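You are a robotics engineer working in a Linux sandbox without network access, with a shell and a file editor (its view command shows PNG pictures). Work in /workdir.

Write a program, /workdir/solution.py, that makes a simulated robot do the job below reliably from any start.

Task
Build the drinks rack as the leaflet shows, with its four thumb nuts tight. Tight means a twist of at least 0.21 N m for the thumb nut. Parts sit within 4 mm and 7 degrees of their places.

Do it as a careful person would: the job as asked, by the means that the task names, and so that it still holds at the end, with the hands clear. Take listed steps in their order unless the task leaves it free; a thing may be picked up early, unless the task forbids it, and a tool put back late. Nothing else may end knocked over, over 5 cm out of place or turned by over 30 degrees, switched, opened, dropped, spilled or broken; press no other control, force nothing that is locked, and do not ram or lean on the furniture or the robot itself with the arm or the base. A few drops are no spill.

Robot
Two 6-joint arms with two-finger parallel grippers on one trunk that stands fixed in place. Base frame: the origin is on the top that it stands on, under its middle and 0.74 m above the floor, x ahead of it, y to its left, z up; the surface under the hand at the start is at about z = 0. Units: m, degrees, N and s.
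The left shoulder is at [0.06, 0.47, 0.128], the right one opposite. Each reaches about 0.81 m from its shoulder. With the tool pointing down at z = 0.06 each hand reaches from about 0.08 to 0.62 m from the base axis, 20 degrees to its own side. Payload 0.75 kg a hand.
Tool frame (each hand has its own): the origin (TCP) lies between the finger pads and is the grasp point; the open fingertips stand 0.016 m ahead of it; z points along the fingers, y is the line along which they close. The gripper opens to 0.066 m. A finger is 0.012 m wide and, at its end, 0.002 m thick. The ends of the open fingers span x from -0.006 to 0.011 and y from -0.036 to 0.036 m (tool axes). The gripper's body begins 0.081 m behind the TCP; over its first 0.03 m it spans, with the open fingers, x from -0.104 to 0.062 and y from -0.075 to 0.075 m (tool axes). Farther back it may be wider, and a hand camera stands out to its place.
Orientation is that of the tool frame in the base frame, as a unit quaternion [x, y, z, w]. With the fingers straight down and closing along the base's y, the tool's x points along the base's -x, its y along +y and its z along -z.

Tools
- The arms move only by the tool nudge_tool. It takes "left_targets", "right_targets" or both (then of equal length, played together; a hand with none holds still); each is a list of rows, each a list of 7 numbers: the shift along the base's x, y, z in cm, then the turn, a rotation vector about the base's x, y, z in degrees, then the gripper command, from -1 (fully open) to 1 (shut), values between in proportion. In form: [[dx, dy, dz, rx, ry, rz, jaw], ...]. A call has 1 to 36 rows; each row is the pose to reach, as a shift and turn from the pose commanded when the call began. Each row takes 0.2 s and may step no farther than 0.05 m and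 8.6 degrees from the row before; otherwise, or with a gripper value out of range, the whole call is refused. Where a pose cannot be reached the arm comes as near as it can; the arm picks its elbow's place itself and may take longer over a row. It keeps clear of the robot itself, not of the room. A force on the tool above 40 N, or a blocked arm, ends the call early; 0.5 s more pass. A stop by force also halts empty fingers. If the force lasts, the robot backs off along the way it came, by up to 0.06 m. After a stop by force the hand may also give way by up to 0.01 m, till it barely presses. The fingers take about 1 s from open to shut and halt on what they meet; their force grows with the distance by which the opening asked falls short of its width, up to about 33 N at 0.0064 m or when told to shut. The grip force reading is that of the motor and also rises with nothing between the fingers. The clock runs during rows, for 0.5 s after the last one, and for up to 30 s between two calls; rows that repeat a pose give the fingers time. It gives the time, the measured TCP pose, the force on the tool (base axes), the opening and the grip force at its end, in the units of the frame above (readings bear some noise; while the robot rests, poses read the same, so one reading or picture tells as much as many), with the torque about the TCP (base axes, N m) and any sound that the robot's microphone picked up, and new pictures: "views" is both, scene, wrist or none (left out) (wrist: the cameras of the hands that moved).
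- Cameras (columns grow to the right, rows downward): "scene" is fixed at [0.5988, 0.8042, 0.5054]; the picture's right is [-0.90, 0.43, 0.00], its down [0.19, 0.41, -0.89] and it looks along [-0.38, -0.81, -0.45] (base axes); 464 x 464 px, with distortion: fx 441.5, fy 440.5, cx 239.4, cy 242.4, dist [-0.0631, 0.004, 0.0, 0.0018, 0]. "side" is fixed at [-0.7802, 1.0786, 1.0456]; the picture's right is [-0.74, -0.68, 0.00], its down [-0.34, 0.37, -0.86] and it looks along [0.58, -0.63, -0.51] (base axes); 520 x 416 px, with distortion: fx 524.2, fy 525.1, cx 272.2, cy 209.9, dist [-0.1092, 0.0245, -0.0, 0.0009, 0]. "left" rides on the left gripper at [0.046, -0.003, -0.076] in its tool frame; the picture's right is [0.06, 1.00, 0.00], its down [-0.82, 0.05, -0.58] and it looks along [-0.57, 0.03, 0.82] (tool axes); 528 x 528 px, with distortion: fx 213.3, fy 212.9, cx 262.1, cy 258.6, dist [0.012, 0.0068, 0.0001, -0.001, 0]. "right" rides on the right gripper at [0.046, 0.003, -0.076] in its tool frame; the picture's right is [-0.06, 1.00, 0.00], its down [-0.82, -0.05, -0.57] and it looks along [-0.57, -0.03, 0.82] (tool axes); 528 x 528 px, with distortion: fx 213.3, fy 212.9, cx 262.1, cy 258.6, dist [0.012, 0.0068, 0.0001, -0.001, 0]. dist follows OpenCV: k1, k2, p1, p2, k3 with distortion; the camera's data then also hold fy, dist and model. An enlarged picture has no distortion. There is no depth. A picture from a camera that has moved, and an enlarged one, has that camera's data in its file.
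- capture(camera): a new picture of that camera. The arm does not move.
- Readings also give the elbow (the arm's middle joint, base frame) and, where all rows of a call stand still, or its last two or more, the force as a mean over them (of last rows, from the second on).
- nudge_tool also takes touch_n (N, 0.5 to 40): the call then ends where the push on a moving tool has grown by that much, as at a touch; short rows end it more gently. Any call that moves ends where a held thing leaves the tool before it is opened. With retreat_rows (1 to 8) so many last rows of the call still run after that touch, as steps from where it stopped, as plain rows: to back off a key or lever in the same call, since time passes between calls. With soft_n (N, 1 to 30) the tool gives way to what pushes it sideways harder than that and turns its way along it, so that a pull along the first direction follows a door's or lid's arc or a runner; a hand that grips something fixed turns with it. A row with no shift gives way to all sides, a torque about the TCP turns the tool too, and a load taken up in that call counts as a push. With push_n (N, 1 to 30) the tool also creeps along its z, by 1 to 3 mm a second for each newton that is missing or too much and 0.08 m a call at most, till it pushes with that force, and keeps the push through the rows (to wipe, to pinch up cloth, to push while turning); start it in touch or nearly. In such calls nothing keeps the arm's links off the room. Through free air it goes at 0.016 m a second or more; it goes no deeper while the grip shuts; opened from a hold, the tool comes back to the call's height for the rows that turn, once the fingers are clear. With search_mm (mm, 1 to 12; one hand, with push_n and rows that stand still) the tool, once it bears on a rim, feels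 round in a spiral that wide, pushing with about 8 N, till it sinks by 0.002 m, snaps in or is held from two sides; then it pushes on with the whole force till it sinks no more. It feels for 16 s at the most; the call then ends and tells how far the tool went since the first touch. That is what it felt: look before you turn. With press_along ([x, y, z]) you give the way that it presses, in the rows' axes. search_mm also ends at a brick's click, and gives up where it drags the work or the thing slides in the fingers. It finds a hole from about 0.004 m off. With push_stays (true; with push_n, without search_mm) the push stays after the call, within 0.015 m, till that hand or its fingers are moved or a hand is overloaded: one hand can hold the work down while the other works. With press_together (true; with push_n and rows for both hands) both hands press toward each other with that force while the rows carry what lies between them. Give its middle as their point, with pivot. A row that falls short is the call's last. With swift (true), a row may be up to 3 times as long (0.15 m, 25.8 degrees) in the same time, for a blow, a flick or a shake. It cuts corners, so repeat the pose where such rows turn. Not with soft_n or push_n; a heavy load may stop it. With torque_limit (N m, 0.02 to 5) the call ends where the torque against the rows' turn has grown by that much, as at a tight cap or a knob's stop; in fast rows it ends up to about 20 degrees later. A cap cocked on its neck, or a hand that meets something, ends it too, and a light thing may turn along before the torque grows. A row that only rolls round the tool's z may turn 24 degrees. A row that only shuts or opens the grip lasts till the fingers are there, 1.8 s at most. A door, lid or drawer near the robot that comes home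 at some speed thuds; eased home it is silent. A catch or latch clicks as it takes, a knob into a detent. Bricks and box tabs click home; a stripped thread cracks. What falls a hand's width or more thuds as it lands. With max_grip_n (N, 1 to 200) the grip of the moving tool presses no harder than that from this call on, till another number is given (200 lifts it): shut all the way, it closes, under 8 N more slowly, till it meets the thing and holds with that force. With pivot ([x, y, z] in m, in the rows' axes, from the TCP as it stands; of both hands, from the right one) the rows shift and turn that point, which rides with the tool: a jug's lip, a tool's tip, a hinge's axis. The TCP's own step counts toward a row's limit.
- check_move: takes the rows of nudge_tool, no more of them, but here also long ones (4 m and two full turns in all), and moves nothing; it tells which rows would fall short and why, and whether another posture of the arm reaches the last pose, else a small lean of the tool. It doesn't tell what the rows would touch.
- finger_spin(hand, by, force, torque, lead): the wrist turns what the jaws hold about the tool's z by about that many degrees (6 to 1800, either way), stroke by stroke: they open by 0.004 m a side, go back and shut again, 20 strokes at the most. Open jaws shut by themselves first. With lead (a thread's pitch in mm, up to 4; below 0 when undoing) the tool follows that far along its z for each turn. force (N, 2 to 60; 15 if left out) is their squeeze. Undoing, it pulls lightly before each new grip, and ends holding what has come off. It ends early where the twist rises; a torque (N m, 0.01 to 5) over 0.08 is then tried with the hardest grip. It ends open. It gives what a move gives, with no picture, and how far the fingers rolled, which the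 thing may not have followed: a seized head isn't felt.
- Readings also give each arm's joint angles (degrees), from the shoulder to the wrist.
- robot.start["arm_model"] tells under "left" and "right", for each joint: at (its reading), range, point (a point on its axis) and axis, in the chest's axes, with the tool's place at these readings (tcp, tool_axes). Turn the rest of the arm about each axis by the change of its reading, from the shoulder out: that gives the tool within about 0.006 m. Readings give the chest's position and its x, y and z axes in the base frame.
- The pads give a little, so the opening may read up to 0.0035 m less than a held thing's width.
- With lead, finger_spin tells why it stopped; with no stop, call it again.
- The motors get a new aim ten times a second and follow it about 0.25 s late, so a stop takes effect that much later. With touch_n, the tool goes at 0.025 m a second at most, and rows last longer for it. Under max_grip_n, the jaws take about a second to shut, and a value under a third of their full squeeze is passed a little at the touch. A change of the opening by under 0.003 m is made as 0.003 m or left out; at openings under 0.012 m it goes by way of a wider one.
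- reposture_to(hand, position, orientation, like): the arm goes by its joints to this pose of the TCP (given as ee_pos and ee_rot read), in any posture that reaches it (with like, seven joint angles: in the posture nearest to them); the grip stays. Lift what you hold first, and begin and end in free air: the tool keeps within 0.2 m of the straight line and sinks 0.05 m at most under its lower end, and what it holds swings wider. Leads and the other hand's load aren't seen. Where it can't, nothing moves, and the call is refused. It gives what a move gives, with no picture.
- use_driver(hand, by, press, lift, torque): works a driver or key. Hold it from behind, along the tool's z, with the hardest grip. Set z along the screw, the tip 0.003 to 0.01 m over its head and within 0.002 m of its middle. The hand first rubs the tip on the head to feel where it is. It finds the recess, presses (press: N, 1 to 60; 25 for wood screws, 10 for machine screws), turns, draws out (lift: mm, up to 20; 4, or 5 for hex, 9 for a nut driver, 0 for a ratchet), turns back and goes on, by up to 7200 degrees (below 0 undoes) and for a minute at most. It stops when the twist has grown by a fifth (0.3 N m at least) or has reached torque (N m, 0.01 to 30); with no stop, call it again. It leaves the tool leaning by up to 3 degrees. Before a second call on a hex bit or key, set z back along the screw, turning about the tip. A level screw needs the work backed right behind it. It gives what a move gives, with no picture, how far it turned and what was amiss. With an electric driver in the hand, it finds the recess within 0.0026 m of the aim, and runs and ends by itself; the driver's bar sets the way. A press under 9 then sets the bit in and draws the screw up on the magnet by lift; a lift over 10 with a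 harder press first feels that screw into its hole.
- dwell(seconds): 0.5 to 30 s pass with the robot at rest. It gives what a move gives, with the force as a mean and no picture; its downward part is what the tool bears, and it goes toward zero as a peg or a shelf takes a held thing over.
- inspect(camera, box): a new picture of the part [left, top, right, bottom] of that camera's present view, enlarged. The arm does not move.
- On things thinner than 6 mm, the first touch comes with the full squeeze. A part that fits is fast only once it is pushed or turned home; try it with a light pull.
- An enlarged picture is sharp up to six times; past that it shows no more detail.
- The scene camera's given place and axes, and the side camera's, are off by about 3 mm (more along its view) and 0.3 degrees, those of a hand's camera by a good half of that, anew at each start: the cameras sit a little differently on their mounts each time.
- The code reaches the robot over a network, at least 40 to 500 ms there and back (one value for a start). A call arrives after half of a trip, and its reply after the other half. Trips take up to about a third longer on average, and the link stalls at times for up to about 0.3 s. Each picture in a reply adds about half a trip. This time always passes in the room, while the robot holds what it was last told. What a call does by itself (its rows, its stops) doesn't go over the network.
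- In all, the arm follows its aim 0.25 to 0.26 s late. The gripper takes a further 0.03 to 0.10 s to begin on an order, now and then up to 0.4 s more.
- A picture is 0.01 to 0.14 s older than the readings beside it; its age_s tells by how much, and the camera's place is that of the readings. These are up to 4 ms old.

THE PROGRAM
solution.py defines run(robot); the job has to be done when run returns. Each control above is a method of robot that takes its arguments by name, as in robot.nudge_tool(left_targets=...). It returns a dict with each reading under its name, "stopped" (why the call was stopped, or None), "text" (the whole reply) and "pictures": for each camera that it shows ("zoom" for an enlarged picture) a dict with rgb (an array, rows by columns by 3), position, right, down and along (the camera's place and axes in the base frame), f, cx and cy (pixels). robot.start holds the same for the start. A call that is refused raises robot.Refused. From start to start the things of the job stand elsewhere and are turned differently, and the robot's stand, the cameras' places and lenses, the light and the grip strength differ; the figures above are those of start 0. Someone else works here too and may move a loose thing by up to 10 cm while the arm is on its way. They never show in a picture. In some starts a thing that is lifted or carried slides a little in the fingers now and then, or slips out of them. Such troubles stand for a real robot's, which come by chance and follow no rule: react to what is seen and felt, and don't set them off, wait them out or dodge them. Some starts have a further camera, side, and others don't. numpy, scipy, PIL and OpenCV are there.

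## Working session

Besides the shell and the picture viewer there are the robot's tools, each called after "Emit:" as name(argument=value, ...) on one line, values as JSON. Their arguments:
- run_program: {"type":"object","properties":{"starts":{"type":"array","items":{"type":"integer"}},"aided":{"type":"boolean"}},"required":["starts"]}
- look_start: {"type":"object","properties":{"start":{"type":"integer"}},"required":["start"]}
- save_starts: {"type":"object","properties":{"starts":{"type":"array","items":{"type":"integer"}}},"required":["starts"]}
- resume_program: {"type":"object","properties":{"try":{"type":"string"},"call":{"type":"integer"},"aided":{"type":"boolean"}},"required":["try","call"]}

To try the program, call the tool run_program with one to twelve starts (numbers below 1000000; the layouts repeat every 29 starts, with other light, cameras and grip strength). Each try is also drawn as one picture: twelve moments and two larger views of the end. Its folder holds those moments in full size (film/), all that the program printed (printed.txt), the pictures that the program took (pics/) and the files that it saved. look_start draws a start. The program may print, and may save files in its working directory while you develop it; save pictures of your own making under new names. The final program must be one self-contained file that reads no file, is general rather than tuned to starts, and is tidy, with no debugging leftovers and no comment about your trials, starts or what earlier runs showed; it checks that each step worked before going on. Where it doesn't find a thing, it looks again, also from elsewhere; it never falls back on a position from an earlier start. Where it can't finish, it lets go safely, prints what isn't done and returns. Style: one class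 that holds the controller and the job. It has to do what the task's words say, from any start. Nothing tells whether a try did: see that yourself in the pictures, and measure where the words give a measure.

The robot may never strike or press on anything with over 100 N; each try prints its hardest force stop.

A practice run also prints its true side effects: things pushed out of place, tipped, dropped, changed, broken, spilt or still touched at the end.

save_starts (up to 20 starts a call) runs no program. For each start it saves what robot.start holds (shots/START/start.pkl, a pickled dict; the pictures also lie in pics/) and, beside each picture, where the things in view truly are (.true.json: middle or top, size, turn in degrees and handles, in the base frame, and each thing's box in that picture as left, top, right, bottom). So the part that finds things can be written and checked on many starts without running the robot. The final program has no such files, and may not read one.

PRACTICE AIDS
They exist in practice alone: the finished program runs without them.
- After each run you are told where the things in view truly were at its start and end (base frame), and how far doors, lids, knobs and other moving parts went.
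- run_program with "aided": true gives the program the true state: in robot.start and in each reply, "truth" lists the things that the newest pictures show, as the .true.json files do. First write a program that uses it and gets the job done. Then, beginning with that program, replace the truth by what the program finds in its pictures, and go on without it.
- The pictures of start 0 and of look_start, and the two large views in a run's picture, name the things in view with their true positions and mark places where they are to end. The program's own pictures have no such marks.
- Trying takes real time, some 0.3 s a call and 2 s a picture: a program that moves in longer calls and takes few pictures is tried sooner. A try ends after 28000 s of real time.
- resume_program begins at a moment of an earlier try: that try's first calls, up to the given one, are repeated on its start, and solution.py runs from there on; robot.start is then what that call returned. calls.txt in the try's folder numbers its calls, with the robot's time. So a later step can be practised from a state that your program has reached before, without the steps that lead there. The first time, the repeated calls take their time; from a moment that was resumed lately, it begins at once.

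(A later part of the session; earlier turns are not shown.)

```bash
cd /workdir; cat dev/core.py
```

```text
from sight import *

# ---------------------------------------------------------------- the arms' figures

JOINT_LOW = np.array([-150, -60, -69, -140, 14, -168]) * DEG
JOINT_HIGH = np.array([150, 66, 80, 140, 122, 168]) * DEG
STIFFNESS = np.array([43, 265, 227, 10.4, 37, 10.4])
FULL_OPEN = .066
# What is estimated for each arm: joint offsets, the stand's place, the camera's mount, and
# joint offsets that hold only near the present posture.
OFFSET, STAND, MOUNT, LOCAL = slice(0, 6), slice(6, 12), slice(12, 18), slice(18, 24)
ARM_DOUBT = np.r_[np.array([1, 1, 1, 2.5, 2.5, 2.5]) * DEG, [5 * MM, 4 * MM, 2 * MM], [.35 * DEG] * 3,
                  [2 * MM] * 3, [.2 * DEG] * 3, np.array([.04, .04, .05, .12, .12, .12]) * DEG]
# A joint trails its command by: bias + direction * (friction + rubbing * |torque|) + give * torque.
TRAIL = np.array([[0, .26, 0, 0], [0, .15, .08, 0], [0, .35, 0, 0], [0, .13, 0, 0], [0, .1, 0, 0], [0, .28, 0, 0]]) * DEG
TRAIL_DOUBT = np.array([[.1, .1, 0, 0], [.6, .12, .03, .15], [.5, .1, 0, .1], [.3, .06, 0, 1], [.3, .06, 0, .6],
                        [.1, .1, 0, 0]]) * DEG


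def doubts(across, height, tilt, yaw):
    """Standard deviations of a pose, given in mm and degrees."""
    return np.array([across * MM, across * MM, height * MM, tilt * DEG, tilt * DEG, yaw * DEG])


def carry_over(T, centre):
    """Turns a small twist in the frame T into a twist about centre in the outer frame."""
    R, A = T[:3, :3], np.zeros((6, 6))
    A[:3, :3] = A[3:, 3:] = R
    A[:3, 3:] = np.cross(R.T, centre - T[:3, 3]).T
    return A


class Core:
    def __init__(self, robot):
        self.robot = robot
        self.everything = []
        self.doubt = np.zeros((0, 0))
        self.left, self.right = self.arms = [self.new_arm(name) for name in ('left', 'right')]
        self.take_readings(robot.start)
        for arm in self.arms:
            picture = robot.start['pictures'][arm.name]
            arm.mount = inverse(pose(arm.shoulder) @ links(arm.q)[6]) @ self.camera_pose(picture)
            arm.lens = Record(f=picture['f'], centre=np.array([picture['cx'], picture['cy']]),
                              size=len(picture['rgb']))
            arm.seen_at = arm.q

    def log(self, *a):
        pass

    # ------------------------------------------------------------ what is believed

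    def new_states(self, deviations):
        start = len(self.doubt)
        self.doubt = np.pad(self.doubt, (0, len(deviations)))
        self.doubt[start:, start:] = np.diag(deviations ** 2)
        return np.arange(start, len(self.doubt))

    def new_arm(self, name):
        start = self.robot.start
        shoulder = np.add(start['chest position'], start['arm_model'][name]['point'][1])
        return Record(name=name, kind='arm', shoulder=shoulder, errors=np.zeros(len(ARM_DOUBT)), aim=None,
                      states=self.new_states(ARM_DOUBT), opening=FULL_OPEN, lost=True, light=0., trail=TRAIL.copy(),
                      trail_doubt=np.array([np.diag(row ** 2) for row in TRAIL_DOUBT]))

    def new_thing(self, kind, T=None, deviations=np.zeros(6), parent=None):
        thing = Record(kind=kind, shape=SHAPES[kind], states=self.new_states(np.zeros(6)), parent=None, T=None,
                       last=None, done=False)
        self.everything.append(thing)
        if T is not None:
            self.believe(thing, T, deviations, parent)
        return thing

    @property
    def things(self):
        """The things whose place is known."""
        return [thing for thing in self.everything if thing.T is not None and getattr(thing.parent, 'T', 0) is not None]

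    def believe(self, thing, T, deviations, parent=None, frame=None):
        """Sets a thing at T in its parent; the deviations hold in frame (the parent's axes at the thing)."""
        thing.T, thing.parent = T, parent
        A = carry_over(inverse(T) @ (pose(T[:3, 3]) if frame is None else frame), np.zeros(3))
        self.doubt[thing.states] = self.doubt[:, thing.states] = 0
        self.doubt[np.ix_(thing.states, thing.states)] = A * deviations ** 2 @ A.T

    def lose(self, thing):
        thing.last, thing.T, thing.parent = self.where(thing)[:3, 3], None, None

    def held(self, arm):
        return next((thing for thing in self.things if thing.parent is arm), None)

    @staticmethod
    def holds(arm):
        return max(arm.grip.width - 4.5 * MM, MM) < arm.width < arm.grip.width + 3 * MM

    def where(self, thing):
        if thing is None:
            return np.eye(4)
        return self.frames(thing, thing.q)[6] if thing.kind == 'arm' else self.where(thing.parent) @ thing.T

    def family(self, thing):
        """The thing with all that stands on it, or an arm with what it holds."""
        return [thing] + [t for child in self.things if child.parent is thing for t in self.family(child)]

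    def stand(self, arm):
        return pose(arm.shoulder) @ twist(arm.errors[STAND])

    def frames(self, arm, q):
        """Where the links and the tool truly are when the joints read q."""
        return self.stand(arm) @ np.array(links(q + arm.errors[OFFSET] + arm.errors[LOCAL]))

    def posture(self, arm, T, margin=0.):
        """The joint readings that truly bring the tool to T, or None if it is out of reach."""
        q = joints_for(inverse(self.stand(arm)) @ T)
        if q is not None:
            q = q - arm.errors[OFFSET] - arm.errors[LOCAL]
            if (q > JOINT_LOW + margin).all() and (q < JOINT_HIGH - margin).all():
                return q
        return None

    def sensitivity(self, thing, centre):
        """How a thing or a tool moves (a twist about centre) with each of the estimated figures."""
        J = np.zeros((6, len(self.doubt)))
        while thing is not None and thing.kind != 'arm':
            J[:, thing.states] = carry_over(self.where(thing), centre)
            thing = thing.parent
        if thing is not None:
            joints = np.array([carry_over(T, centre)[:, 3 + axis]
                               for T, axis in zip(self.frames(thing, thing.q), JOINT_AXES)]).T
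            J[:, thing.states[OFFSET]] = J[:, thing.states[LOCAL]] = joints
            J[:, thing.states[STAND]] = carry_over(self.stand(thing), centre)
        return J

    # ------------------------------------------------------------ seeing

    @staticmethod
    def camera_pose(picture):
        U, _, V = np.linalg.svd(np.c_[picture['right'], picture['down'], picture['along']])
        return pose(picture['position'], U @ V)

    def camera(self, arm, tool=None):
        return (self.where(arm) if tool is None else tool) @ arm.mount @ twist(arm.errors[MOUNT])

    def photograph(self, arm, points=None, border=.012):
        """A picture of the hand's camera, enlarged to show the given points."""
        size = arm.lens.size
        box = [0, 0, size, size]
        if points is not None:
            points = apply(inverse(self.camera(arm)), points)
            points[:, 2] = np.maximum(points[:, 2], .02)
            pixels, extra = project(arm.lens, points), arm.lens.f * border / points[:, 2:]
            low, high = np.clip((pixels - extra).min(0), 0, size), np.clip((pixels + extra).max(0), 0, size)
            side = int(np.clip((high - low).max(), size / 4, size))
            corner = np.clip((low + high - side) / 2, 0, size - side).astype(int)
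            box = [*corner.tolist(), *(corner + side).tolist()]
        picture = self.robot.inspect(camera=arm.name, box=box)['pictures']['zoom']
        q = joints_for(pose(-arm.shoulder) @ self.camera_pose(picture) @ inverse(arm.mount))
        arm.q = arm.q if q is None else q
        keep, local = np.exp(-np.abs(arm.q - arm.seen_at).sum() / .5), arm.states[LOCAL]
        arm.seen_at = arm.q
        arm.errors[LOCAL] *= keep
        self.doubt[local] *= keep
        self.doubt[:, local] *= keep
        self.doubt[local, local] += (1 - keep ** 2) * ARM_DOUBT[LOCAL] ** 2
        return Record(arm=arm, q=arm.q, rgb=picture['rgb'], f=picture['f'], centre=np.array([picture['cx'], picture['cy']]),
                      size=np.array(picture['rgb'].shape[1::-1]), gap=6., up=self.camera(arm)[2, :3],
                      image=cv2.GaussianBlur(picture['rgb'].astype(np.float32), (0, 0), .6) + 8)

    def scene(self, arm):
        """All known shapes in the frame of this hand's camera, the things first."""
        shapes = [(thing.shape, self.where(thing)) for thing in self.things] + [(SHAPES['table'], np.eye(4))]
        for hand in self.arms:
            tool = self.where(hand)
            shapes += [(FINGERS[side], tool @ pose((0, side * hand.width / 2, 0))) for side in (-1, 1)]
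        to_camera = inverse(self.camera(arm))
        return [(form, to_camera @ T) for form, T in shapes]

    def compare(self, view, thing):
        """Matches a thing, with what stands on it, to the picture."""
        arm, camera = view.arm, self.camera(view.arm)
        centre = apply(self.where(thing), (thing.shape.low + thing.shape.high) / 2)
        J = self.sensitivity(thing, centre) - self.sensitivity(arm, centre)
        J[:, arm.states[MOUNT]] -= carry_over(camera, centre)
        J = carry_over(pose(axes=camera[:3, :3].T), np.zeros(3)) @ J
        doubt = J @ self.doubt @ J.T + np.diag(doubts(.15, .25, .08, .08) ** 2)
        group = self.family(thing)
        which = [k for k, t in enumerate(self.things) if any(t is member for member in group)]
        args = (view, self.scene(arm), which, apply(inverse(camera), centre), doubt)
        fit = match(*args)
        fit.args = (Record(**{k: v for k, v in vars(view).items() if k not in ('arm', 'image', 'edges')}), *args[1:])
        fit.J, fit.doubt, fit.T = J, doubt, thing.T
        fit.surprise = np.sqrt(fit.step @ np.linalg.solve(doubt, fit.step))
        return fit

    def accept(self, fit):
        """Corrects all beliefs by a match."""
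        prior = np.linalg.inv(fit.doubt)
        gain = self.doubt @ fit.J.T @ prior
        self.doubt -= gain @ (fit.doubt - np.linalg.inv(fit.information + prior)) @ gain.T
        self.doubt = (self.doubt + self.doubt.T) / 2
        change = gain @ fit.step
        for arm in self.arms:
            arm.errors += change[arm.states]
        for thing in self.things:
            thing.T = thing.T @ twist(change[thing.states])

    def measure(self, view, thing, guesses=(), least=.6, count=12):
        """Looks for a thing where it is believed to be, and at the guesses. True if the picture shows it."""
        believed, best = thing.T, None
        for thing.T in (believed, *guesses):
            fit = self.compare(view, thing)
            fit.good = fit.score > least and fit.count >= count and fit.surprise < 6
            self.log('measure', view, thing, fit)
            if fit.good and (best is None or fit.score > best.score + .02):
                best = fit
        thing.T = believed if best is None else best.T
        if best is not None:
            self.accept(best)
        return best is not None

    # ------------------------------------------------------------ moving

    def take_readings(self, reply):
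        for arm in self.arms:
            axes = Rotation.from_quat(reply[arm.name + '_ee_rot']).as_matrix()
            q = joints_for(pose(np.array(reply[arm.name + '_ee_pos']) - arm.shoulder, axes))
            arm.q = arm.q if q is None else q
            arm.width = reply[arm.name + '_gripper_width']
            arm.squeeze = reply[arm.name + '_finger_force']
        self.reply = reply

    def reposture(self, arm, q):
        """Goes to q by an absolute command, after which the commanded pose is known again."""
        T = pose(arm.shoulder) @ links(q)[6]
        mirror = -1 if arm is self.left else 1
        like = np.array([mirror * q[0], q[1], 0, q[2] + np.pi / 2, mirror * q[3], q[4], mirror * q[5]]) / DEG
        self.take_readings(self.robot.reposture_to(
            hand=arm.name, position=T[:3, 3].tolist(), orientation=Rotation.from_matrix(T[:3, :3]).as_quat().tolist(),
            like=like.tolist()))
        arm.aim, arm.lost = q, False

    @staticmethod
    def trail_terms(q, direction):
        torque = gravity(q)
        return np.c_[np.ones(6), direction, direction * np.abs(torque), torque - [0, 3, 3.8, 0, 0, 0]]

    def play(self, arm, aims, **options):
        """Sends the commanded postures as rows. False if the arm was stopped on its way."""
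        rows, last = [], arm.aim
        for aim in aims:
            count = 1
            while True:
                poses = [links(last + (aim - last) * k / count)[6] for k in range(count + 1)]
                steps = np.array([np.r_[(b - a)[:3, 3], turn_of(b @ inverse(a))] for a, b in zip(poses, poses[1:])])
                size = max(np.linalg.norm(steps[:, :3], axis=1).max() / .045,
                           np.linalg.norm(steps[:, 3:], axis=1).max() / (8 * DEG))
                if size < 1:
                    break
                count = int(count * size) + 1
            rows += [last + (aim - last) * (k + 1) / count for k in range(count)]
            last = aim
        while rows:
            origin, targets = links(arm.aim)[6], []
            for q in rows[:36]:
                T = links(q)[6]
                rotation = turn_of(T @ inverse(origin)) / DEG
                if np.linalg.norm(rotation) > 160:
                    break
                targets.append([*(100 * (T - origin)[:3, 3]).tolist(), *rotation.tolist(),
                                1 - 2 * arm.opening / FULL_OPEN])
            reply = self.robot.nudge_tool(**{arm.name + '_targets': targets}, views='none', **options)
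            self.take_readings(reply)
            arm.aim, rows = rows[len(targets) - 1], rows[len(targets):]
            self.log('reply', arm, reply)
            stopped = reply['stopped'] or 'out of reach' in reply['text']
            if stopped:
                arm.aim = None
                self.take_readings(self.robot.dwell(seconds=1))
            thing = self.held(arm)
            if thing is not None and not self.holds(arm):
                self.lose(thing)
                raise RuntimeError(f'the {thing.kind} slipped out of the fingers')
            if stopped:
                return False
        return True

    def follow(self, arm, path, push=None, free=True):
        """Moves through the postures of path, leading each joint by what it is expected to trail.

        With push, the tool presses with that force at the end."""
        if arm.aim is None:
            arm.aim = arm.q + (arm.trail * self.trail_terms(arm.q, np.zeros(6))).sum(1)
            arm.lost = True
        start, last, aims, direction = arm.q, arm.q, [], np.zeros(6)
        for q in path:
            direction = np.clip(direction + (q - last) / (.04 * DEG), -1, 1)
            terms, last = self.trail_terms(q, direction), q
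            aims.append(q + (arm.trail * terms).sum(1))
        if push is not None:
            lead = jacobian(last)[:3].T @ push / STIFFNESS
            aims += [aims[-1] + lead * share for share in (.5, 1, 1)]
        if not self.play(arm, aims):
            return False
        if free and push is None:
            self.log('trail', arm, last, direction)
            for j in np.flatnonzero(np.abs(direction) == 1):
                doubt = arm.trail_doubt[j]
                doubt[0, 0] += (.04 * DEG) ** 2 + (.25 * DEG) ** 2 * min(np.abs(last - start).sum(), 1)
                gain = doubt @ terms[j] / (terms[j] @ doubt @ terms[j] + (.1 * DEG) ** 2)
                arm.trail[j] += gain * np.clip(last[j] - arm.q[j], -3 * DEG, 3 * DEG)
                doubt -= np.outer(gain, terms[j] @ doubt)
        return True
```

```bash
cd /workdir; cat dev/plan.py
```

```text
from core import *

# ---------------------------------------------------------------- room taken up by an arm

def finger_points():
    """Points on one shut finger (on the side of +y), in the tool's frame."""
    points = []
    for z in np.linspace(16, -80, 13):
        low, high, inner, outer = (np.interp(-z, (-16, 40, 61, 82), row) for row in
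                                   ((-2, -16, -21, -22), (10, 21, 28, 22), (0, 5, 5, 5), (2.5, 24, 28, 29)))
        points += [(x, y, z) for x in np.linspace(low, high, 2 if z > -8 else 4) for y in (inner, outer)]
    return np.array(points) * MM


FINGER_POINTS = finger_points()
# Balls (x, y, z, radius) round the gripper's body, in the tool's frame, and round the arm's links.
BODY_BALLS = np.array([(x, y, -95, 18) for x in (-12, 12) for y in range(-63, 64, 18)]
                      + [(x, y, z, 21) for x, z in ((-96, -110), (-74, -118), (-50, -122)) for y in (-10, 10)]
                      + [(48, 0, -85, 17), (32, 0, -92, 15), (0, 0, -130, 38), (0, 0, -160, 42), (0, 0, -195, 52)]) * MM
FOREARM_BALLS = np.array([(x, 0, 0, 48 if x > 170 or x < 40 else 32) for x in range(0, 300, 35)]) * MM
UPPER_BALLS = np.array([(0, 0, z, 42) for z in range(60, 301, 40)]) * MM

TAG_COLOURS = ('green', 'blue', 'purple', 'red', 'orange', 'yellow')
PAD = np.array([4, 0, 8]) * MM
# Ways to grip: the part's axis along which the fingers close, its width there, the point that
# goes between the pads (mm), and how much less the grip is liked.
GRIPS = dict(
    divider=[(1, 5, (0, 0, 38), 0), (1, 5, (22, 0, 38), .5), (1, 5, (-22, 0, 38), .5)],
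    post=[(axis, 20, (0, 0, z), cost) for axis in (0, 1) for z, cost in ((135, .2), (110, 0), (85, .2))],
    sign=[(0, 5, (0, 0, 47), 0)],
    deck=[(1, 12, (2, y, FLOOR + 9), 0) for y in (43, -43)],
    **{colour: [(0, 12, (0, 0, 21), 0), (1, 36, (0, 0, 21), 1.)] for colour in TAG_COLOURS})
TURNS = dict(post=4, sign=1, deck=1, nut=6)
DEPTH = dict(divider=.012, sign=.012, post=.028, deck=.016, nut=.013, **{colour: .008 for colour in TAG_COLOURS})


def grips_for(kind):
    """Tool poses in the part's frame."""
    if kind == 'nut':
        axes = [(pointing(yaw * DEG, tilt * DEG), tilt) for yaw in range(0, 360, 20) for tilt in (0, 20, 35)]
        return [Record(T=pose(.011 * UP - R @ PAD * [0, 0, 1], R) if tilt == 0 else pose(.011 * UP - R @ PAD, R),
                       width=29 * MM, cost=tilt / 30, tilt=tilt) for R, tilt in axes]
    grips = []
    for axis, width, point, cost in GRIPS[kind]:
        for yaw in (0, 180):
            for tilt in range(-80, 81, 10):
                axes = pointing((yaw + 90 * (1 - axis)) * DEG, tilt * DEG)
                grips.append(Record(T=pose(np.array(point) * MM - axes @ PAD, axes), width=width * MM, tilt=tilt,
                                    cost=cost + (tilt / 40) ** 2 * (1 if tilt > 0 else 1.5)))
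    return grips


def hull_points(form):
    """Points along the edges of a shape's boxes."""
    points = []
    for low, high in form.boxes:
        ticks = [np.linspace(a, b, int((b - a) / .02) + 2) for a, b in zip(low, high)]
        grid = np.stack(np.meshgrid(*ticks), -1).reshape(-1, 3)
        points.append(grid[((grid == low) | (grid == high)).sum(1) >= 2])
    return np.concatenate(points)


class Planner(Core):
    def furnish(self):
        for arm in self.arms:
            self.new_thing('pedestal', pose(arm.shoulder * [1, 1, 0]), np.zeros(6))
        self.new_thing('mast', pose(axes=spin(1, -15.5 * DEG)), np.zeros(6))
        self.random = np.random.default_rng(0)
        self.grips = {kind: grips_for(kind) for kind in DEPTH}

    def other(self, arm):
        return self.right if arm is self.left else self.left

    def balls(self, arm, q, opening, load=None):
        """Balls round the hand with its load, the forearm and the upper arm."""
        frames = self.frames(arm, q)
        finger = FINGER_POINTS + (0, opening / 2, 0)
        points = np.r_[finger, finger * [1, -1, 1], np.zeros((0, 3)) if load is None else load]
        hand = np.r_[np.c_[points, np.full(len(points), MM)], BODY_BALLS]
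        return [np.c_[apply(frames[link], balls[:, :3]), balls[:, 3]]
                for link, balls in ((6, hand), (2, FOREARM_BALLS), (1, UPPER_BALLS))]

    def load(self, arm):
        thing = self.held(arm)
        return None if thing is None else apply(thing.T, hull_points(thing.shape))

    def obstacles(self, arm, ignore=(), both=True):
        """What this arm has to keep clear of: the boxes of all things and, with both, the other arm."""
        skipped = list(ignore) + self.family(arm) + ([] if both else self.family(self.other(arm)))
        shapes = [(SHAPES['table'], np.eye(4))] + [(thing.shape, self.where(thing)) for thing in self.things
                                                   if not any(thing is t for t in skipped)]
        if self.base.T is None or self.tray.T is None:
            shapes.append((SHAPES['clutter'], np.eye(4)))
        other = self.other(arm)
        return Record(centres=np.concatenate([apply(T, form.boxes.mean(1)) for form, T in shapes]),
                      axes=np.concatenate([np.tile(T[:3, :3], (len(form.boxes), 1, 1)) for form, T in shapes]),
                      halves=np.concatenate([(form.boxes[:, 1] - form.boxes[:, 0]) / 2 for form, _ in shapes]),
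                      balls=np.concatenate(self.balls(other, other.q, other.width))[::1] if both else None)

    @staticmethod
    def gap(balls, room):
        """The least distance from the balls to the boxes, if it is under 5 cm."""
        middle = (balls[:, :3].min(0) + balls[:, :3].max(0)) / 2
        radius = (np.linalg.norm(balls[:, :3] - middle, axis=1) + balls[:, 3]).max()
        outside = np.abs(np.einsum('bi,bij->bj', middle - room.centres, room.axes)) - room.halves
        near = np.linalg.norm(np.maximum(outside, 0), axis=1) < radius + .05
        if not near.any():
            return .05
        outside = np.abs((balls[:, :3] - room.centres[near, None]) @ room.axes[near]) - room.halves[near, None]
        return min(.05, (np.sqrt((np.maximum(outside, 0) ** 2).sum(2).min(0)) - balls[:, 3]).min())

    def clearance(self, arm, q, room, opening, load=None):
        hand, forearm, upper = self.balls(arm, q, opening, load)
        gap = min(self.gap(hand, room), self.gap(forearm, room))
        pairs = [(hand, upper)]
        if room.balls is not None:
            pairs.append((np.r_[hand[::3], hand[-len(BODY_BALLS):], forearm, upper], room.balls[::2]))
        for a, b in pairs:
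            gap = min(gap, (cdist(a[:, :3], b[:, :3]) - a[:, 3:] - b[:, 3]).min() - .02)
        return gap

    # ------------------------------------------------------------ paths

    def line(self, arm, start, end, step=.01, margin=0.):
        """Postures that take the tool straight from start to end, or None."""
        motion = untwist(end @ inverse(start), start[:3, 3])
        count = int(max(np.linalg.norm(motion[:3]) / step, np.linalg.norm(motion[3:]) / (6 * DEG))) + 1
        path = [self.posture(arm, twist(motion * (k + 1) / count, start[:3, 3]) @ start, margin) for k in range(count)]
        if any(q is None for q in path) or np.abs(np.diff(path, axis=0)).max(initial=0) > 1:
            return None
        return path

    @staticmethod
    def between(a, b, step):
        """Postures on the straight way in joint space, about step metres apart."""
        count = int(np.linalg.norm((b - a) * [.5, .5, .45, .25, .25, .18]) / step) + 1
        return [a + (b - a) * (k + 1) / count for k in range(count)]

    def route(self, arm, goal):
        """Corners of a clear way through joint space to the posture goal, or None."""
        room, load, opening = self.obstacles(arm), self.load(arm), max(arm.opening, arm.width)
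        ends = [(q, self.clearance(arm, q, room, opening, load)) for q in (arm.q, goal)]

        def free(q):
            wanted = min([.022] + [gap - MM + .02 * np.abs(q - end).max() for end, gap in ends])
            return self.clearance(arm, q, room, opening, load) > wanted

        def joined(a, b):
            way = self.between(a, b, .015)
            return all(free(way[k]) for k in np.argsort([-(k & -k) for k in range(1, len(way) + 1)]))

        if joined(arm.q, goal):
            return [goal]
        trees = [[[arm.q]], [[goal]]]
        lifted = [self.posture(arm, raised(self.frames(arm, q)[6], height))
                  for height in (.05, .11, .18) for q in (arm.q, goal)]
        for k in range(250):
            side = k % 2
            if k < len(lifted):
                q = lifted[k]
            else:
                q = arm.q + (goal - arm.q) * self.random.uniform(-.1, 1.1, 6)
                q += (self.random.normal(size=6) * [.15, .2, .2, .15, .15, .15] - [0, .2, .1, 0, 0, 0]) * (1 + k / 100)
                q = np.clip(q, JOINT_LOW, JOINT_HIGH)
            if q is None or not free(q):
                continue
            ways = [next((way for way in sorted(tree, key=lambda way: np.abs(way[-1] - q).sum())[:3]
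                          if joined(way[-1], q)), None) for tree in trees]
            if ways[0] is not None and ways[1] is not None:
                return ways[0][1:] + [q] + ways[1][::-1]
            for tree, way in zip(trees, ways):
                if way is not None:
                    tree.append(way + [q])
        return None

    # ------------------------------------------------------------ choosing grips

    def eased(self, arm, T, most=25):
        """T, leaned away from the shoulder as far as it takes to reach it; None if that is more than most."""
        axis = unit(np.cross(T[:3, 3] - arm.shoulder, UP))
        for lean in range(0, most + 1):
            leaned = pose(T[:3, 3], turn(axis * lean * DEG) @ T[:3, :3])
            if self.posture(arm, leaned, 2 * DEG) is not None:
                return leaned
        return None

    def strain(self, arm, T, kind):
        """How awkward it is to set a part in, or take it out, with the tool at T; infinite if the arm can't."""
        q = self.posture(arm, T, 3 * DEG)
        if q is None:
            return np.inf
        above = self.eased(arm, raised(T, DEPTH[kind] + .004), 3) if kind == 'nut' else raised(T, DEPTH[kind] + .03)
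        higher = None if above is None else self.posture(arm, above, 2 * DEG)
        if higher is None or np.abs(q - higher).max() > 1:
            return np.inf
        q = q / DEG
        return ((q[3] / 70) ** 2 + (q[5] / 200) ** 2 + (max(0, 40 - q[4]) / 20) ** 2 + (max(0, -35 - q[2]) / 20) ** 2
                + (max(0, q[2] - 60) / 20) ** 2)

    def fits(self, arm, T, grip, room):
        """The widest of the usual openings with which the hand is clear at T and on its way out, or None."""
        poses = [self.eased(arm, P) for P in (T, raised(T, .04), T @ pose((0, 0, -.03)))]
        if all(P is not None for P in poses):
            for spare in (.018, .010):
                opening = min(grip.width + spare, FULL_OPEN)
                if all(self.clearance(arm, self.posture(arm, P), room, opening) > 0 for P in poses):
                    return opening
        return None

    def options(self, thing, places):
        """The arms and grips that reach a thing at any of the places, the easiest first."""
        found = [Record(arm=arm, grip=grip, place=T, cost=grip.cost + self.strain(arm, T @ grip.T, thing.kind))
                 for grip in self.grips[thing.kind] for T in places if (T @ grip.T)[2, 2] < -.3 for arm in self.arms]
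        return sorted((option for option in found if np.isfinite(option.cost)), key=lambda option: option.cost)

    def plan(self, thing, goals):
        """An arm, a grip and the pose to take the thing to: one of the goals, or else a halt on the way."""
        rooms = {arm.name: self.obstacles(arm, [thing], both=False) for arm in self.arms}
        checked = {}

        def clear(option, place):
            key = (id(option.arm), id(option.grip), place.tobytes())
            if key not in checked:
                checked[key] = self.fits(option.arm, place @ option.grip.T, option.grip, rooms[option.arm.name])
            return checked[key] is not None

        here = self.where(thing)
        takes, puts = self.options(thing, [here]), self.options(thing, goals)
        puts = [put for put in puts if thing.kind != 'nut' or put.grip.tilt == 0]
        pairs = sorted(((take, put) for take in takes for put in puts if take.arm is put.arm and take.grip is put.grip),
                       key=lambda pair: pair[0].cost + pair[1].cost)
        best = next((Record(arm=put.arm, grip=put.grip, place=put.place, cost=take.cost + put.cost, halt=False)
                     for take, put in pairs if clear(take, here) and clear(put, put.place)), None)
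        if best is not None and best.cost < 9:
            return best
        takes = list(islice((take for take in takes if clear(take, here)), 12))
        puts = list(islice((put for put in puts if clear(put, put.place)), 12))
        for halt in islice(self.halts(thing), 150 if takes and puts else 0):
            legs = []
            for choices in (takes, puts):
                ranked = sorted(((option.cost + self.strain(option.arm, halt @ option.grip.T, thing.kind), option)
                                 for option in choices), key=lambda entry: entry[0])
                legs.append([entry for entry in ranked if np.isfinite(entry[0])])
            if all(legs) and (best is None or 6 + legs[0][0][0] + legs[1][0][0] < best.cost - .2):
                legs = [next((entry for entry in leg if clear(entry[1], halt)), None) for leg in legs]
                if all(legs) and (best is None or 6 + legs[0][0] + legs[1][0] < best.cost):
                    take = legs[0][1]
                    best = Record(arm=take.arm, grip=take.grip, place=halt, cost=6 + legs[0][0] + legs[1][0], halt=True)
        return best

    def halts(self, thing):
        """Free poses on the table where a thing can be stood up, those between the arms first."""
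        if thing.kind in ('divider', 'sign'):
            return
        room, points = self.obstacles(self.left, [thing], both=False), hull_points(thing.shape)
        for field in ('centres', 'axes', 'halves'):
            setattr(room, field, getattr(room, field)[1:])
        spots = [(x, y, 0) for x in np.arange(.08, .5, .03) for y in np.arange(-.42, .43, .03)]
        for spot in sorted(spots, key=lambda spot: np.hypot(spot[0] - .15, 2 * spot[1])):
            for yaw in range(0, 360, 90 if thing.kind == 'nut' else 30):
                T = pose(spot, spin(2, yaw * DEG))
                if self.gap(np.c_[apply(T, points), np.zeros(len(points))], room) > .025:
                    yield T
```

```bash
cd /workdir; cat dev/search.py
```

```text
from plan import *

# ---------------------------------------------------------------- finding things

RESTS = dict(nut=(0,), divider=(1,), sign=(2,), post=(0, 1))
CELL = .004
FIELD = np.array([(-.07, -.58), (.68, .58)])
TINTED = list(COLOURS)[:12]


def tint(colours):
    return np.log(np.asarray(colours, np.float32) + 8) @ CONTRAST


def nearest_colour(tints):
    return np.argmin([(((tints - tint(COLOURS[name])) * np.float32([.2, 1, 1])) ** 2).sum(-1) for name in TINTED], 0)


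def resting_poses(kind):
    """The ways in which a part can rest on a level surface, with its middle over the origin."""
    form = SHAPES[kind]
    middle, size = (form.low + form.high) / 2, form.high - form.low
    turns = [np.eye(3), spin(0, np.pi / 2), spin(1, np.pi / 2)]
    return [pose(np.abs(turns[k][2]) @ size / 2 * UP, turns[k]) @ pose(-middle) for k in RESTS.get(kind, (0, 1, 2))]


class Search(Planner):
    def sort_colours(self, view):
        """Names the colour of each pixel (an index into TINTED), with the light judged by the table."""
        tints = np.log(cv2.GaussianBlur(view.image, (0, 0), .7)) @ CONTRAST
        green = (tints[..., 1] < -.15) & (tints[..., 1] > -.6) & (tints[..., 2] > -.1)
        if view.f < 1.1 * view.arm.lens.f and green.sum() > 5000:
            view.arm.light = tint(COLOURS['table']) - np.median(tints[green], axis=0)
        return nearest_colour(tints + view.arm.light)

    def plate_guesses(self, view, colours, kind):
        """Poses at which the outline of a large flat thing fits the colours, seen from above."""
        low, high = SHAPES[kind].boxes[0]
        x, y = np.meshgrid(*[np.arange(a - .1, b + .1, CELL) for a, b in FIELD.T])
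        points = apply(inverse(self.camera(view.arm)), np.dstack([x, y, 0 * x + high[2]]))
        pixels = np.where(points[..., 2:] > .02, project(view, points), -9).astype(np.float32)
        body = TINTED.index('wood' if kind == 'tray' else 'plate')
        likeness = np.float32(colours == body) - np.float32(colours == TINTED.index('table'))
        above = cv2.remap(likeness, pixels[..., 0], pixels[..., 1], cv2.INTER_LINEAR)
        above[(x < FIELD[0, 0]) | (x > FIELD[1, 0]) | (y < FIELD[0, 1]) | (y > FIELD[1, 1])] = 0
        grid = np.dstack(np.meshgrid(*[np.arange(-55, 56) * CELL] * 2))
        yaws, scores = np.arange(0, 180, 4) * DEG, []
        for yaw in yaws:
            outside = (np.abs(grid @ spin(2, yaw)[:2, :2]) - (high - low)[:2] / 2).max(2)
            template = np.select([outside < -.03, outside < 0, outside < .02], [.4, 1, -1]).astype(np.float32)
            scores.append(cv2.filter2D(above, -1, template, borderType=cv2.BORDER_CONSTANT) / np.abs(template).sum())
        turned, scores = np.argmax(scores, axis=0), np.max(scores, axis=0)
        for _ in range(2):
            best = np.unravel_index(scores.argmax(), scores.shape)
            if scores[best] < .4:
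                return
            self.log('  peak', kind, scores[best], x[best], y[best], yaws[turned[best]] / DEG)
            scores[np.hypot(x - x[best], y - y[best]) < .15] = 0
            yield [pose((x[best], y[best], 0), spin(2, yaws[turned[best]] + half)) @ pose(-(low + high) * [.5, .5, 0])
                   for half in (0, np.pi)]

    def suppose(self, thing, view, T, deviations):
        """Sets a thing at T, where this view seems to show it, so that its error follows the camera's."""
        self.believe(thing, T, deviations)
        ray, J = T[:3, 3] - self.camera(view.arm)[:3, 3], self.sensitivity(view.arm, T[:3, 3])
        J[:2] -= np.outer(ray[:2] / ray[2], J[2])
        J[2:5] = 0
        follows = np.eye(len(self.doubt))
        follows[thing.states] += carry_over(pose(axes=T[:3, :3].T), np.zeros(3)) @ J
        self.doubt = follows @ self.doubt @ follows.T

    def find_plates(self, view, colours):
        """Finds those of the base, the deck and the tray that are still unknown."""
        deviations = doubts(6, .1, .03, 2.5)
        for alike in ((self.base, self.deck), (self.tray,)):
            if all(thing.T is not None for thing in alike):
                continue
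            for guesses in self.plate_guesses(view, colours, alike[0].kind):
                if any(t.T is not None and np.linalg.norm((self.where(t) - guesses[0])[:2, 3]) < .1 for t in alike):
                    continue
                fits = []
                for thing, T in product([thing for thing in alike if thing.T is None], guesses):
                    self.suppose(thing, view, T, deviations)
                    fits.append((self.compare(view, thing), thing))
                    fits[-1][0].good = True
                    self.log('measure', view, thing, fits[-1][0])
                    thing.T = None
                fits.sort(key=lambda entry: -entry[0].score)
                if fits and fits[0][0].count > 200 and fits[0][0].score > max(.62, fits[1][0].score + .08):
                    fit, thing = fits[0]
                    self.suppose(thing, view, fit.T, deviations)
                    self.measure(view, thing)

    def expected(self, view):
        """For every third pixel, the colour (-1 if unsure) and the index of the thing that should show there."""
        grid = np.dstack(np.meshgrid(*[np.arange(1, n, 3) for n in view.size]))
        _, colour, who = cast(self.scene(view.arm), rays(view, grid.reshape(-1, 2)), view.up)
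        names = np.where(np.isnan(colour[:, 0]), -1, nearest_colour(tint(colour)))
        return names.reshape(grid.shape[:2]), who.reshape(grid.shape[:2])

    def part_guesses(self, view, colours, expected, kind):
        """For each patch of a part's colour that nothing accounts for: the resting poses that cover it best."""
        form, camera = SHAPES[kind], self.camera(view.arm)
        name = TINTED.index(dict(post='plate', sign='card').get(kind, kind))
        blind = cv2.resize(np.uint8((expected == name) | (expected < 0)), tuple(view.size.tolist()),
                           interpolation=cv2.INTER_NEAREST) > 0
        likeness = np.where(blind, 0, np.where(colours == name, 1, -1)).astype(np.float32)
        mask = cv2.morphologyEx(np.uint8(likeness > 0), cv2.MORPH_OPEN, np.ones((3, 3)))
        _, _, stats, centres = cv2.connectedComponentsWithStats(mask)
        eye, cell, found = camera[:3, 3], np.linalg.norm(form.high - form.low) / 40, []
        for ray, area in zip(rays(view, centres[1:]) @ camera[:3, :3].T, stats[1:, cv2.CC_STAT_AREA]):
            spot = eye - ray * (eye[2] - .01) / min(ray[2], -1e-3)
            if (unit(ray)[2] > -.55 or (spot[:2] < FIELD[0]).any() or (spot[:2] > FIELD[1]).any()
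                    or area * (eye[2] / ray[2] / view.f) ** 2 < 1.5e-4):
                continue
            guesses = []
            for rest in resting_poses(kind):
                height = apply(rest, (form.low + form.high) / 2)[2]
                spot = eye + ray * (height - eye[2]) / ray[2]
                x, y = np.meshgrid(*[at + np.arange(-60, 61) * cell for at in spot[:2]])
                pixels = project(view, apply(inverse(camera), np.dstack([x, y, 0 * x + height]))).astype(np.float32)
                above = cv2.remap(likeness, pixels[..., 0], pixels[..., 1], cv2.INTER_LINEAR)
                turned = []
                for yaw in np.arange(0, 1 if kind == 'nut' else 180, 10) * DEG:
                    T = pose(spot * [1, 1, 0], spin(2, yaw)) @ rest
                    corners = apply(T, form.corners) - eye
                    corners = (eye + corners * (height - eye[2]) / corners[:, 2:] - spot)[:, :2] / cell + 45
                    inside = cv2.fillConvexPoly(np.zeros((91, 91), np.float32),
                                                cv2.convexHull(np.int32(corners * 16)), 1, cv2.LINE_8, 4)
                    rim = cv2.dilate(inside, np.ones((7, 7))) - inside
                    score = cv2.matchTemplate(above, inside / inside.sum() - rim / (rim.sum() + 1), cv2.TM_CCORR) / 2
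                    row, column = np.unravel_index(score.argmax(), score.shape)
                    turned.append((score.max(), pose(((column - 15) * cell, (row - 15) * cell, 0)) @ T))
                guesses += sorted(turned, key=lambda guess: -guess[0])[:2]
            guesses.sort(key=lambda guess: -guess[0])
            if guesses[0][0] > .35:
                found.append([guess for guess in guesses if guess[0] > guesses[0][0] - .15])
        return sorted(found, key=lambda guesses: -guesses[0][0])

    def in_the_open(self, thing):
        """Whether a thing's middle lies outside all other things."""
        room = self.obstacles(self.left, [thing], both=False)
        return self.gap(np.r_[self.corners(thing).mean(0), 0][None], room) > 0

    def corners(self, thing):
        return apply(self.where(thing), thing.shape.corners)

    def find_part(self, arm, thing, T):
        """Takes an enlarged look at what may be the thing at T, and keeps the resting pose that matches best."""
        self.believe(thing, T, doubts(3, .3, .5, 5))
        shown = self.in_the_open(thing) and self.seen(arm, self.camera(arm), thing) > .3
        corners, thing.T = self.corners(thing), None
        if not shown:
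            return
        view = self.photograph(arm, corners, .025)
        fits = []
        for guesses in self.part_guesses(view, self.sort_colours(view), self.expected(view)[0], thing.kind)[:1]:
            for cover, T in guesses:
                self.suppose(thing, view, T, doubts(2, .3, .5, 6))
                fit = self.compare(view, thing)
                fit.good = fit.score > .62 and fit.count > 25 and cover > .45 and self.in_the_open(thing)
                self.log('measure', view, thing, fit)
                self.log('    cover', round(float(cover), 2), T[2, 2].round(), T[:3, 3] * 1000)
                fits += [(fit.score + cover + .08 * T[2, 2], T)] * int(fit.good)
        thing.T = None
        if fits:
            self.suppose(thing, view, max(fits, key=lambda entry: entry[0])[1], doubts(2, .3, .5, 6))
            self.measure(view, thing)
            self.log('FOUND', thing.kind, thing.T[:3, 3] * 1000, thing.T[2, 2].round())
            self.log('check', thing)

    def seen(self, arm, camera, target):
        """The share of a thing, or of some points, that a camera at this pose has in sight."""
        points = target if isinstance(target, np.ndarray) else apply(self.where(target), hull_points(target.shape))
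        points = apply(inverse(camera), points)
        pixels = project(arm.lens, points) / arm.lens.size
        shapes = [(t.shape, inverse(camera) @ self.where(t)) for t in self.things if t is not target]
        depth = cast(shapes, points / points[:, 2:], UP)[0]
        framed = (pixels > .02).all(1) & (pixels[:, 0] < .98) & (pixels[:, 1] < .9) & (
            (pixels[:, 1] < .42) | (np.abs(pixels[:, 0] - .5) < .13))
        return np.mean(framed & (points[:, 2] > .02) & (depth > points[:, 2] - .004))

    def look_round(self, arm):
        """Takes a wide picture, drops what has gone from its place and looks for all that is missing."""
        view = self.photograph(arm)
        plates = (self.base, self.deck, self.tray)
        for thing in plates:
            if thing.T is not None and thing.parent is None:
                self.measure(view, thing, count=100)
        colours = self.sort_colours(view)
        if all(thing.T is not None for thing in (self.base, self.tray)):
            who, bare = self.expected(view)[1], colours[1::3, 1::3] == TINTED.index('table')
            for k, thing in enumerate(self.things):
                loose = thing.kind in DEPTH and thing.parent is None
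                if loose and (who == k).sum() > 25 and bare[who == k].mean() > (.2 if thing is self.deck else .7):
                    self.log('GONE', thing.kind, bare[who == k].mean())
                    self.lose(thing)
        self.find_plates(view, colours)
        if any(thing.T is None for thing in plates):
            return
        if self.leaflet.T is None:
            self.find_leaflet(view)
        for kind in {thing.kind: 0 for thing in self.everything if thing.T is None and thing.kind in DEPTH}:
            for guesses in self.part_guesses(view, colours, self.expected(view)[0], kind)[:5]:
                for thing in [t for t in self.everything if t.T is None and t.kind == kind][:1]:
                    self.find_part(arm, thing, guesses[0][1])

    def find_leaflet(self, view):
        """The leaflet leans somewhere behind the base."""
        guesses = [self.base.T @ pose((x, 0, 0), spin(1, 30 * DEG)) for x in np.arange(.125, .3, .03)]
        self.suppose(self.leaflet, view, guesses[2], doubts(8, .5, .5, 2))
        if not self.measure(view, self.leaflet, guesses[:2] + guesses[3:], least=.65, count=50):
            self.leaflet.T = None
```

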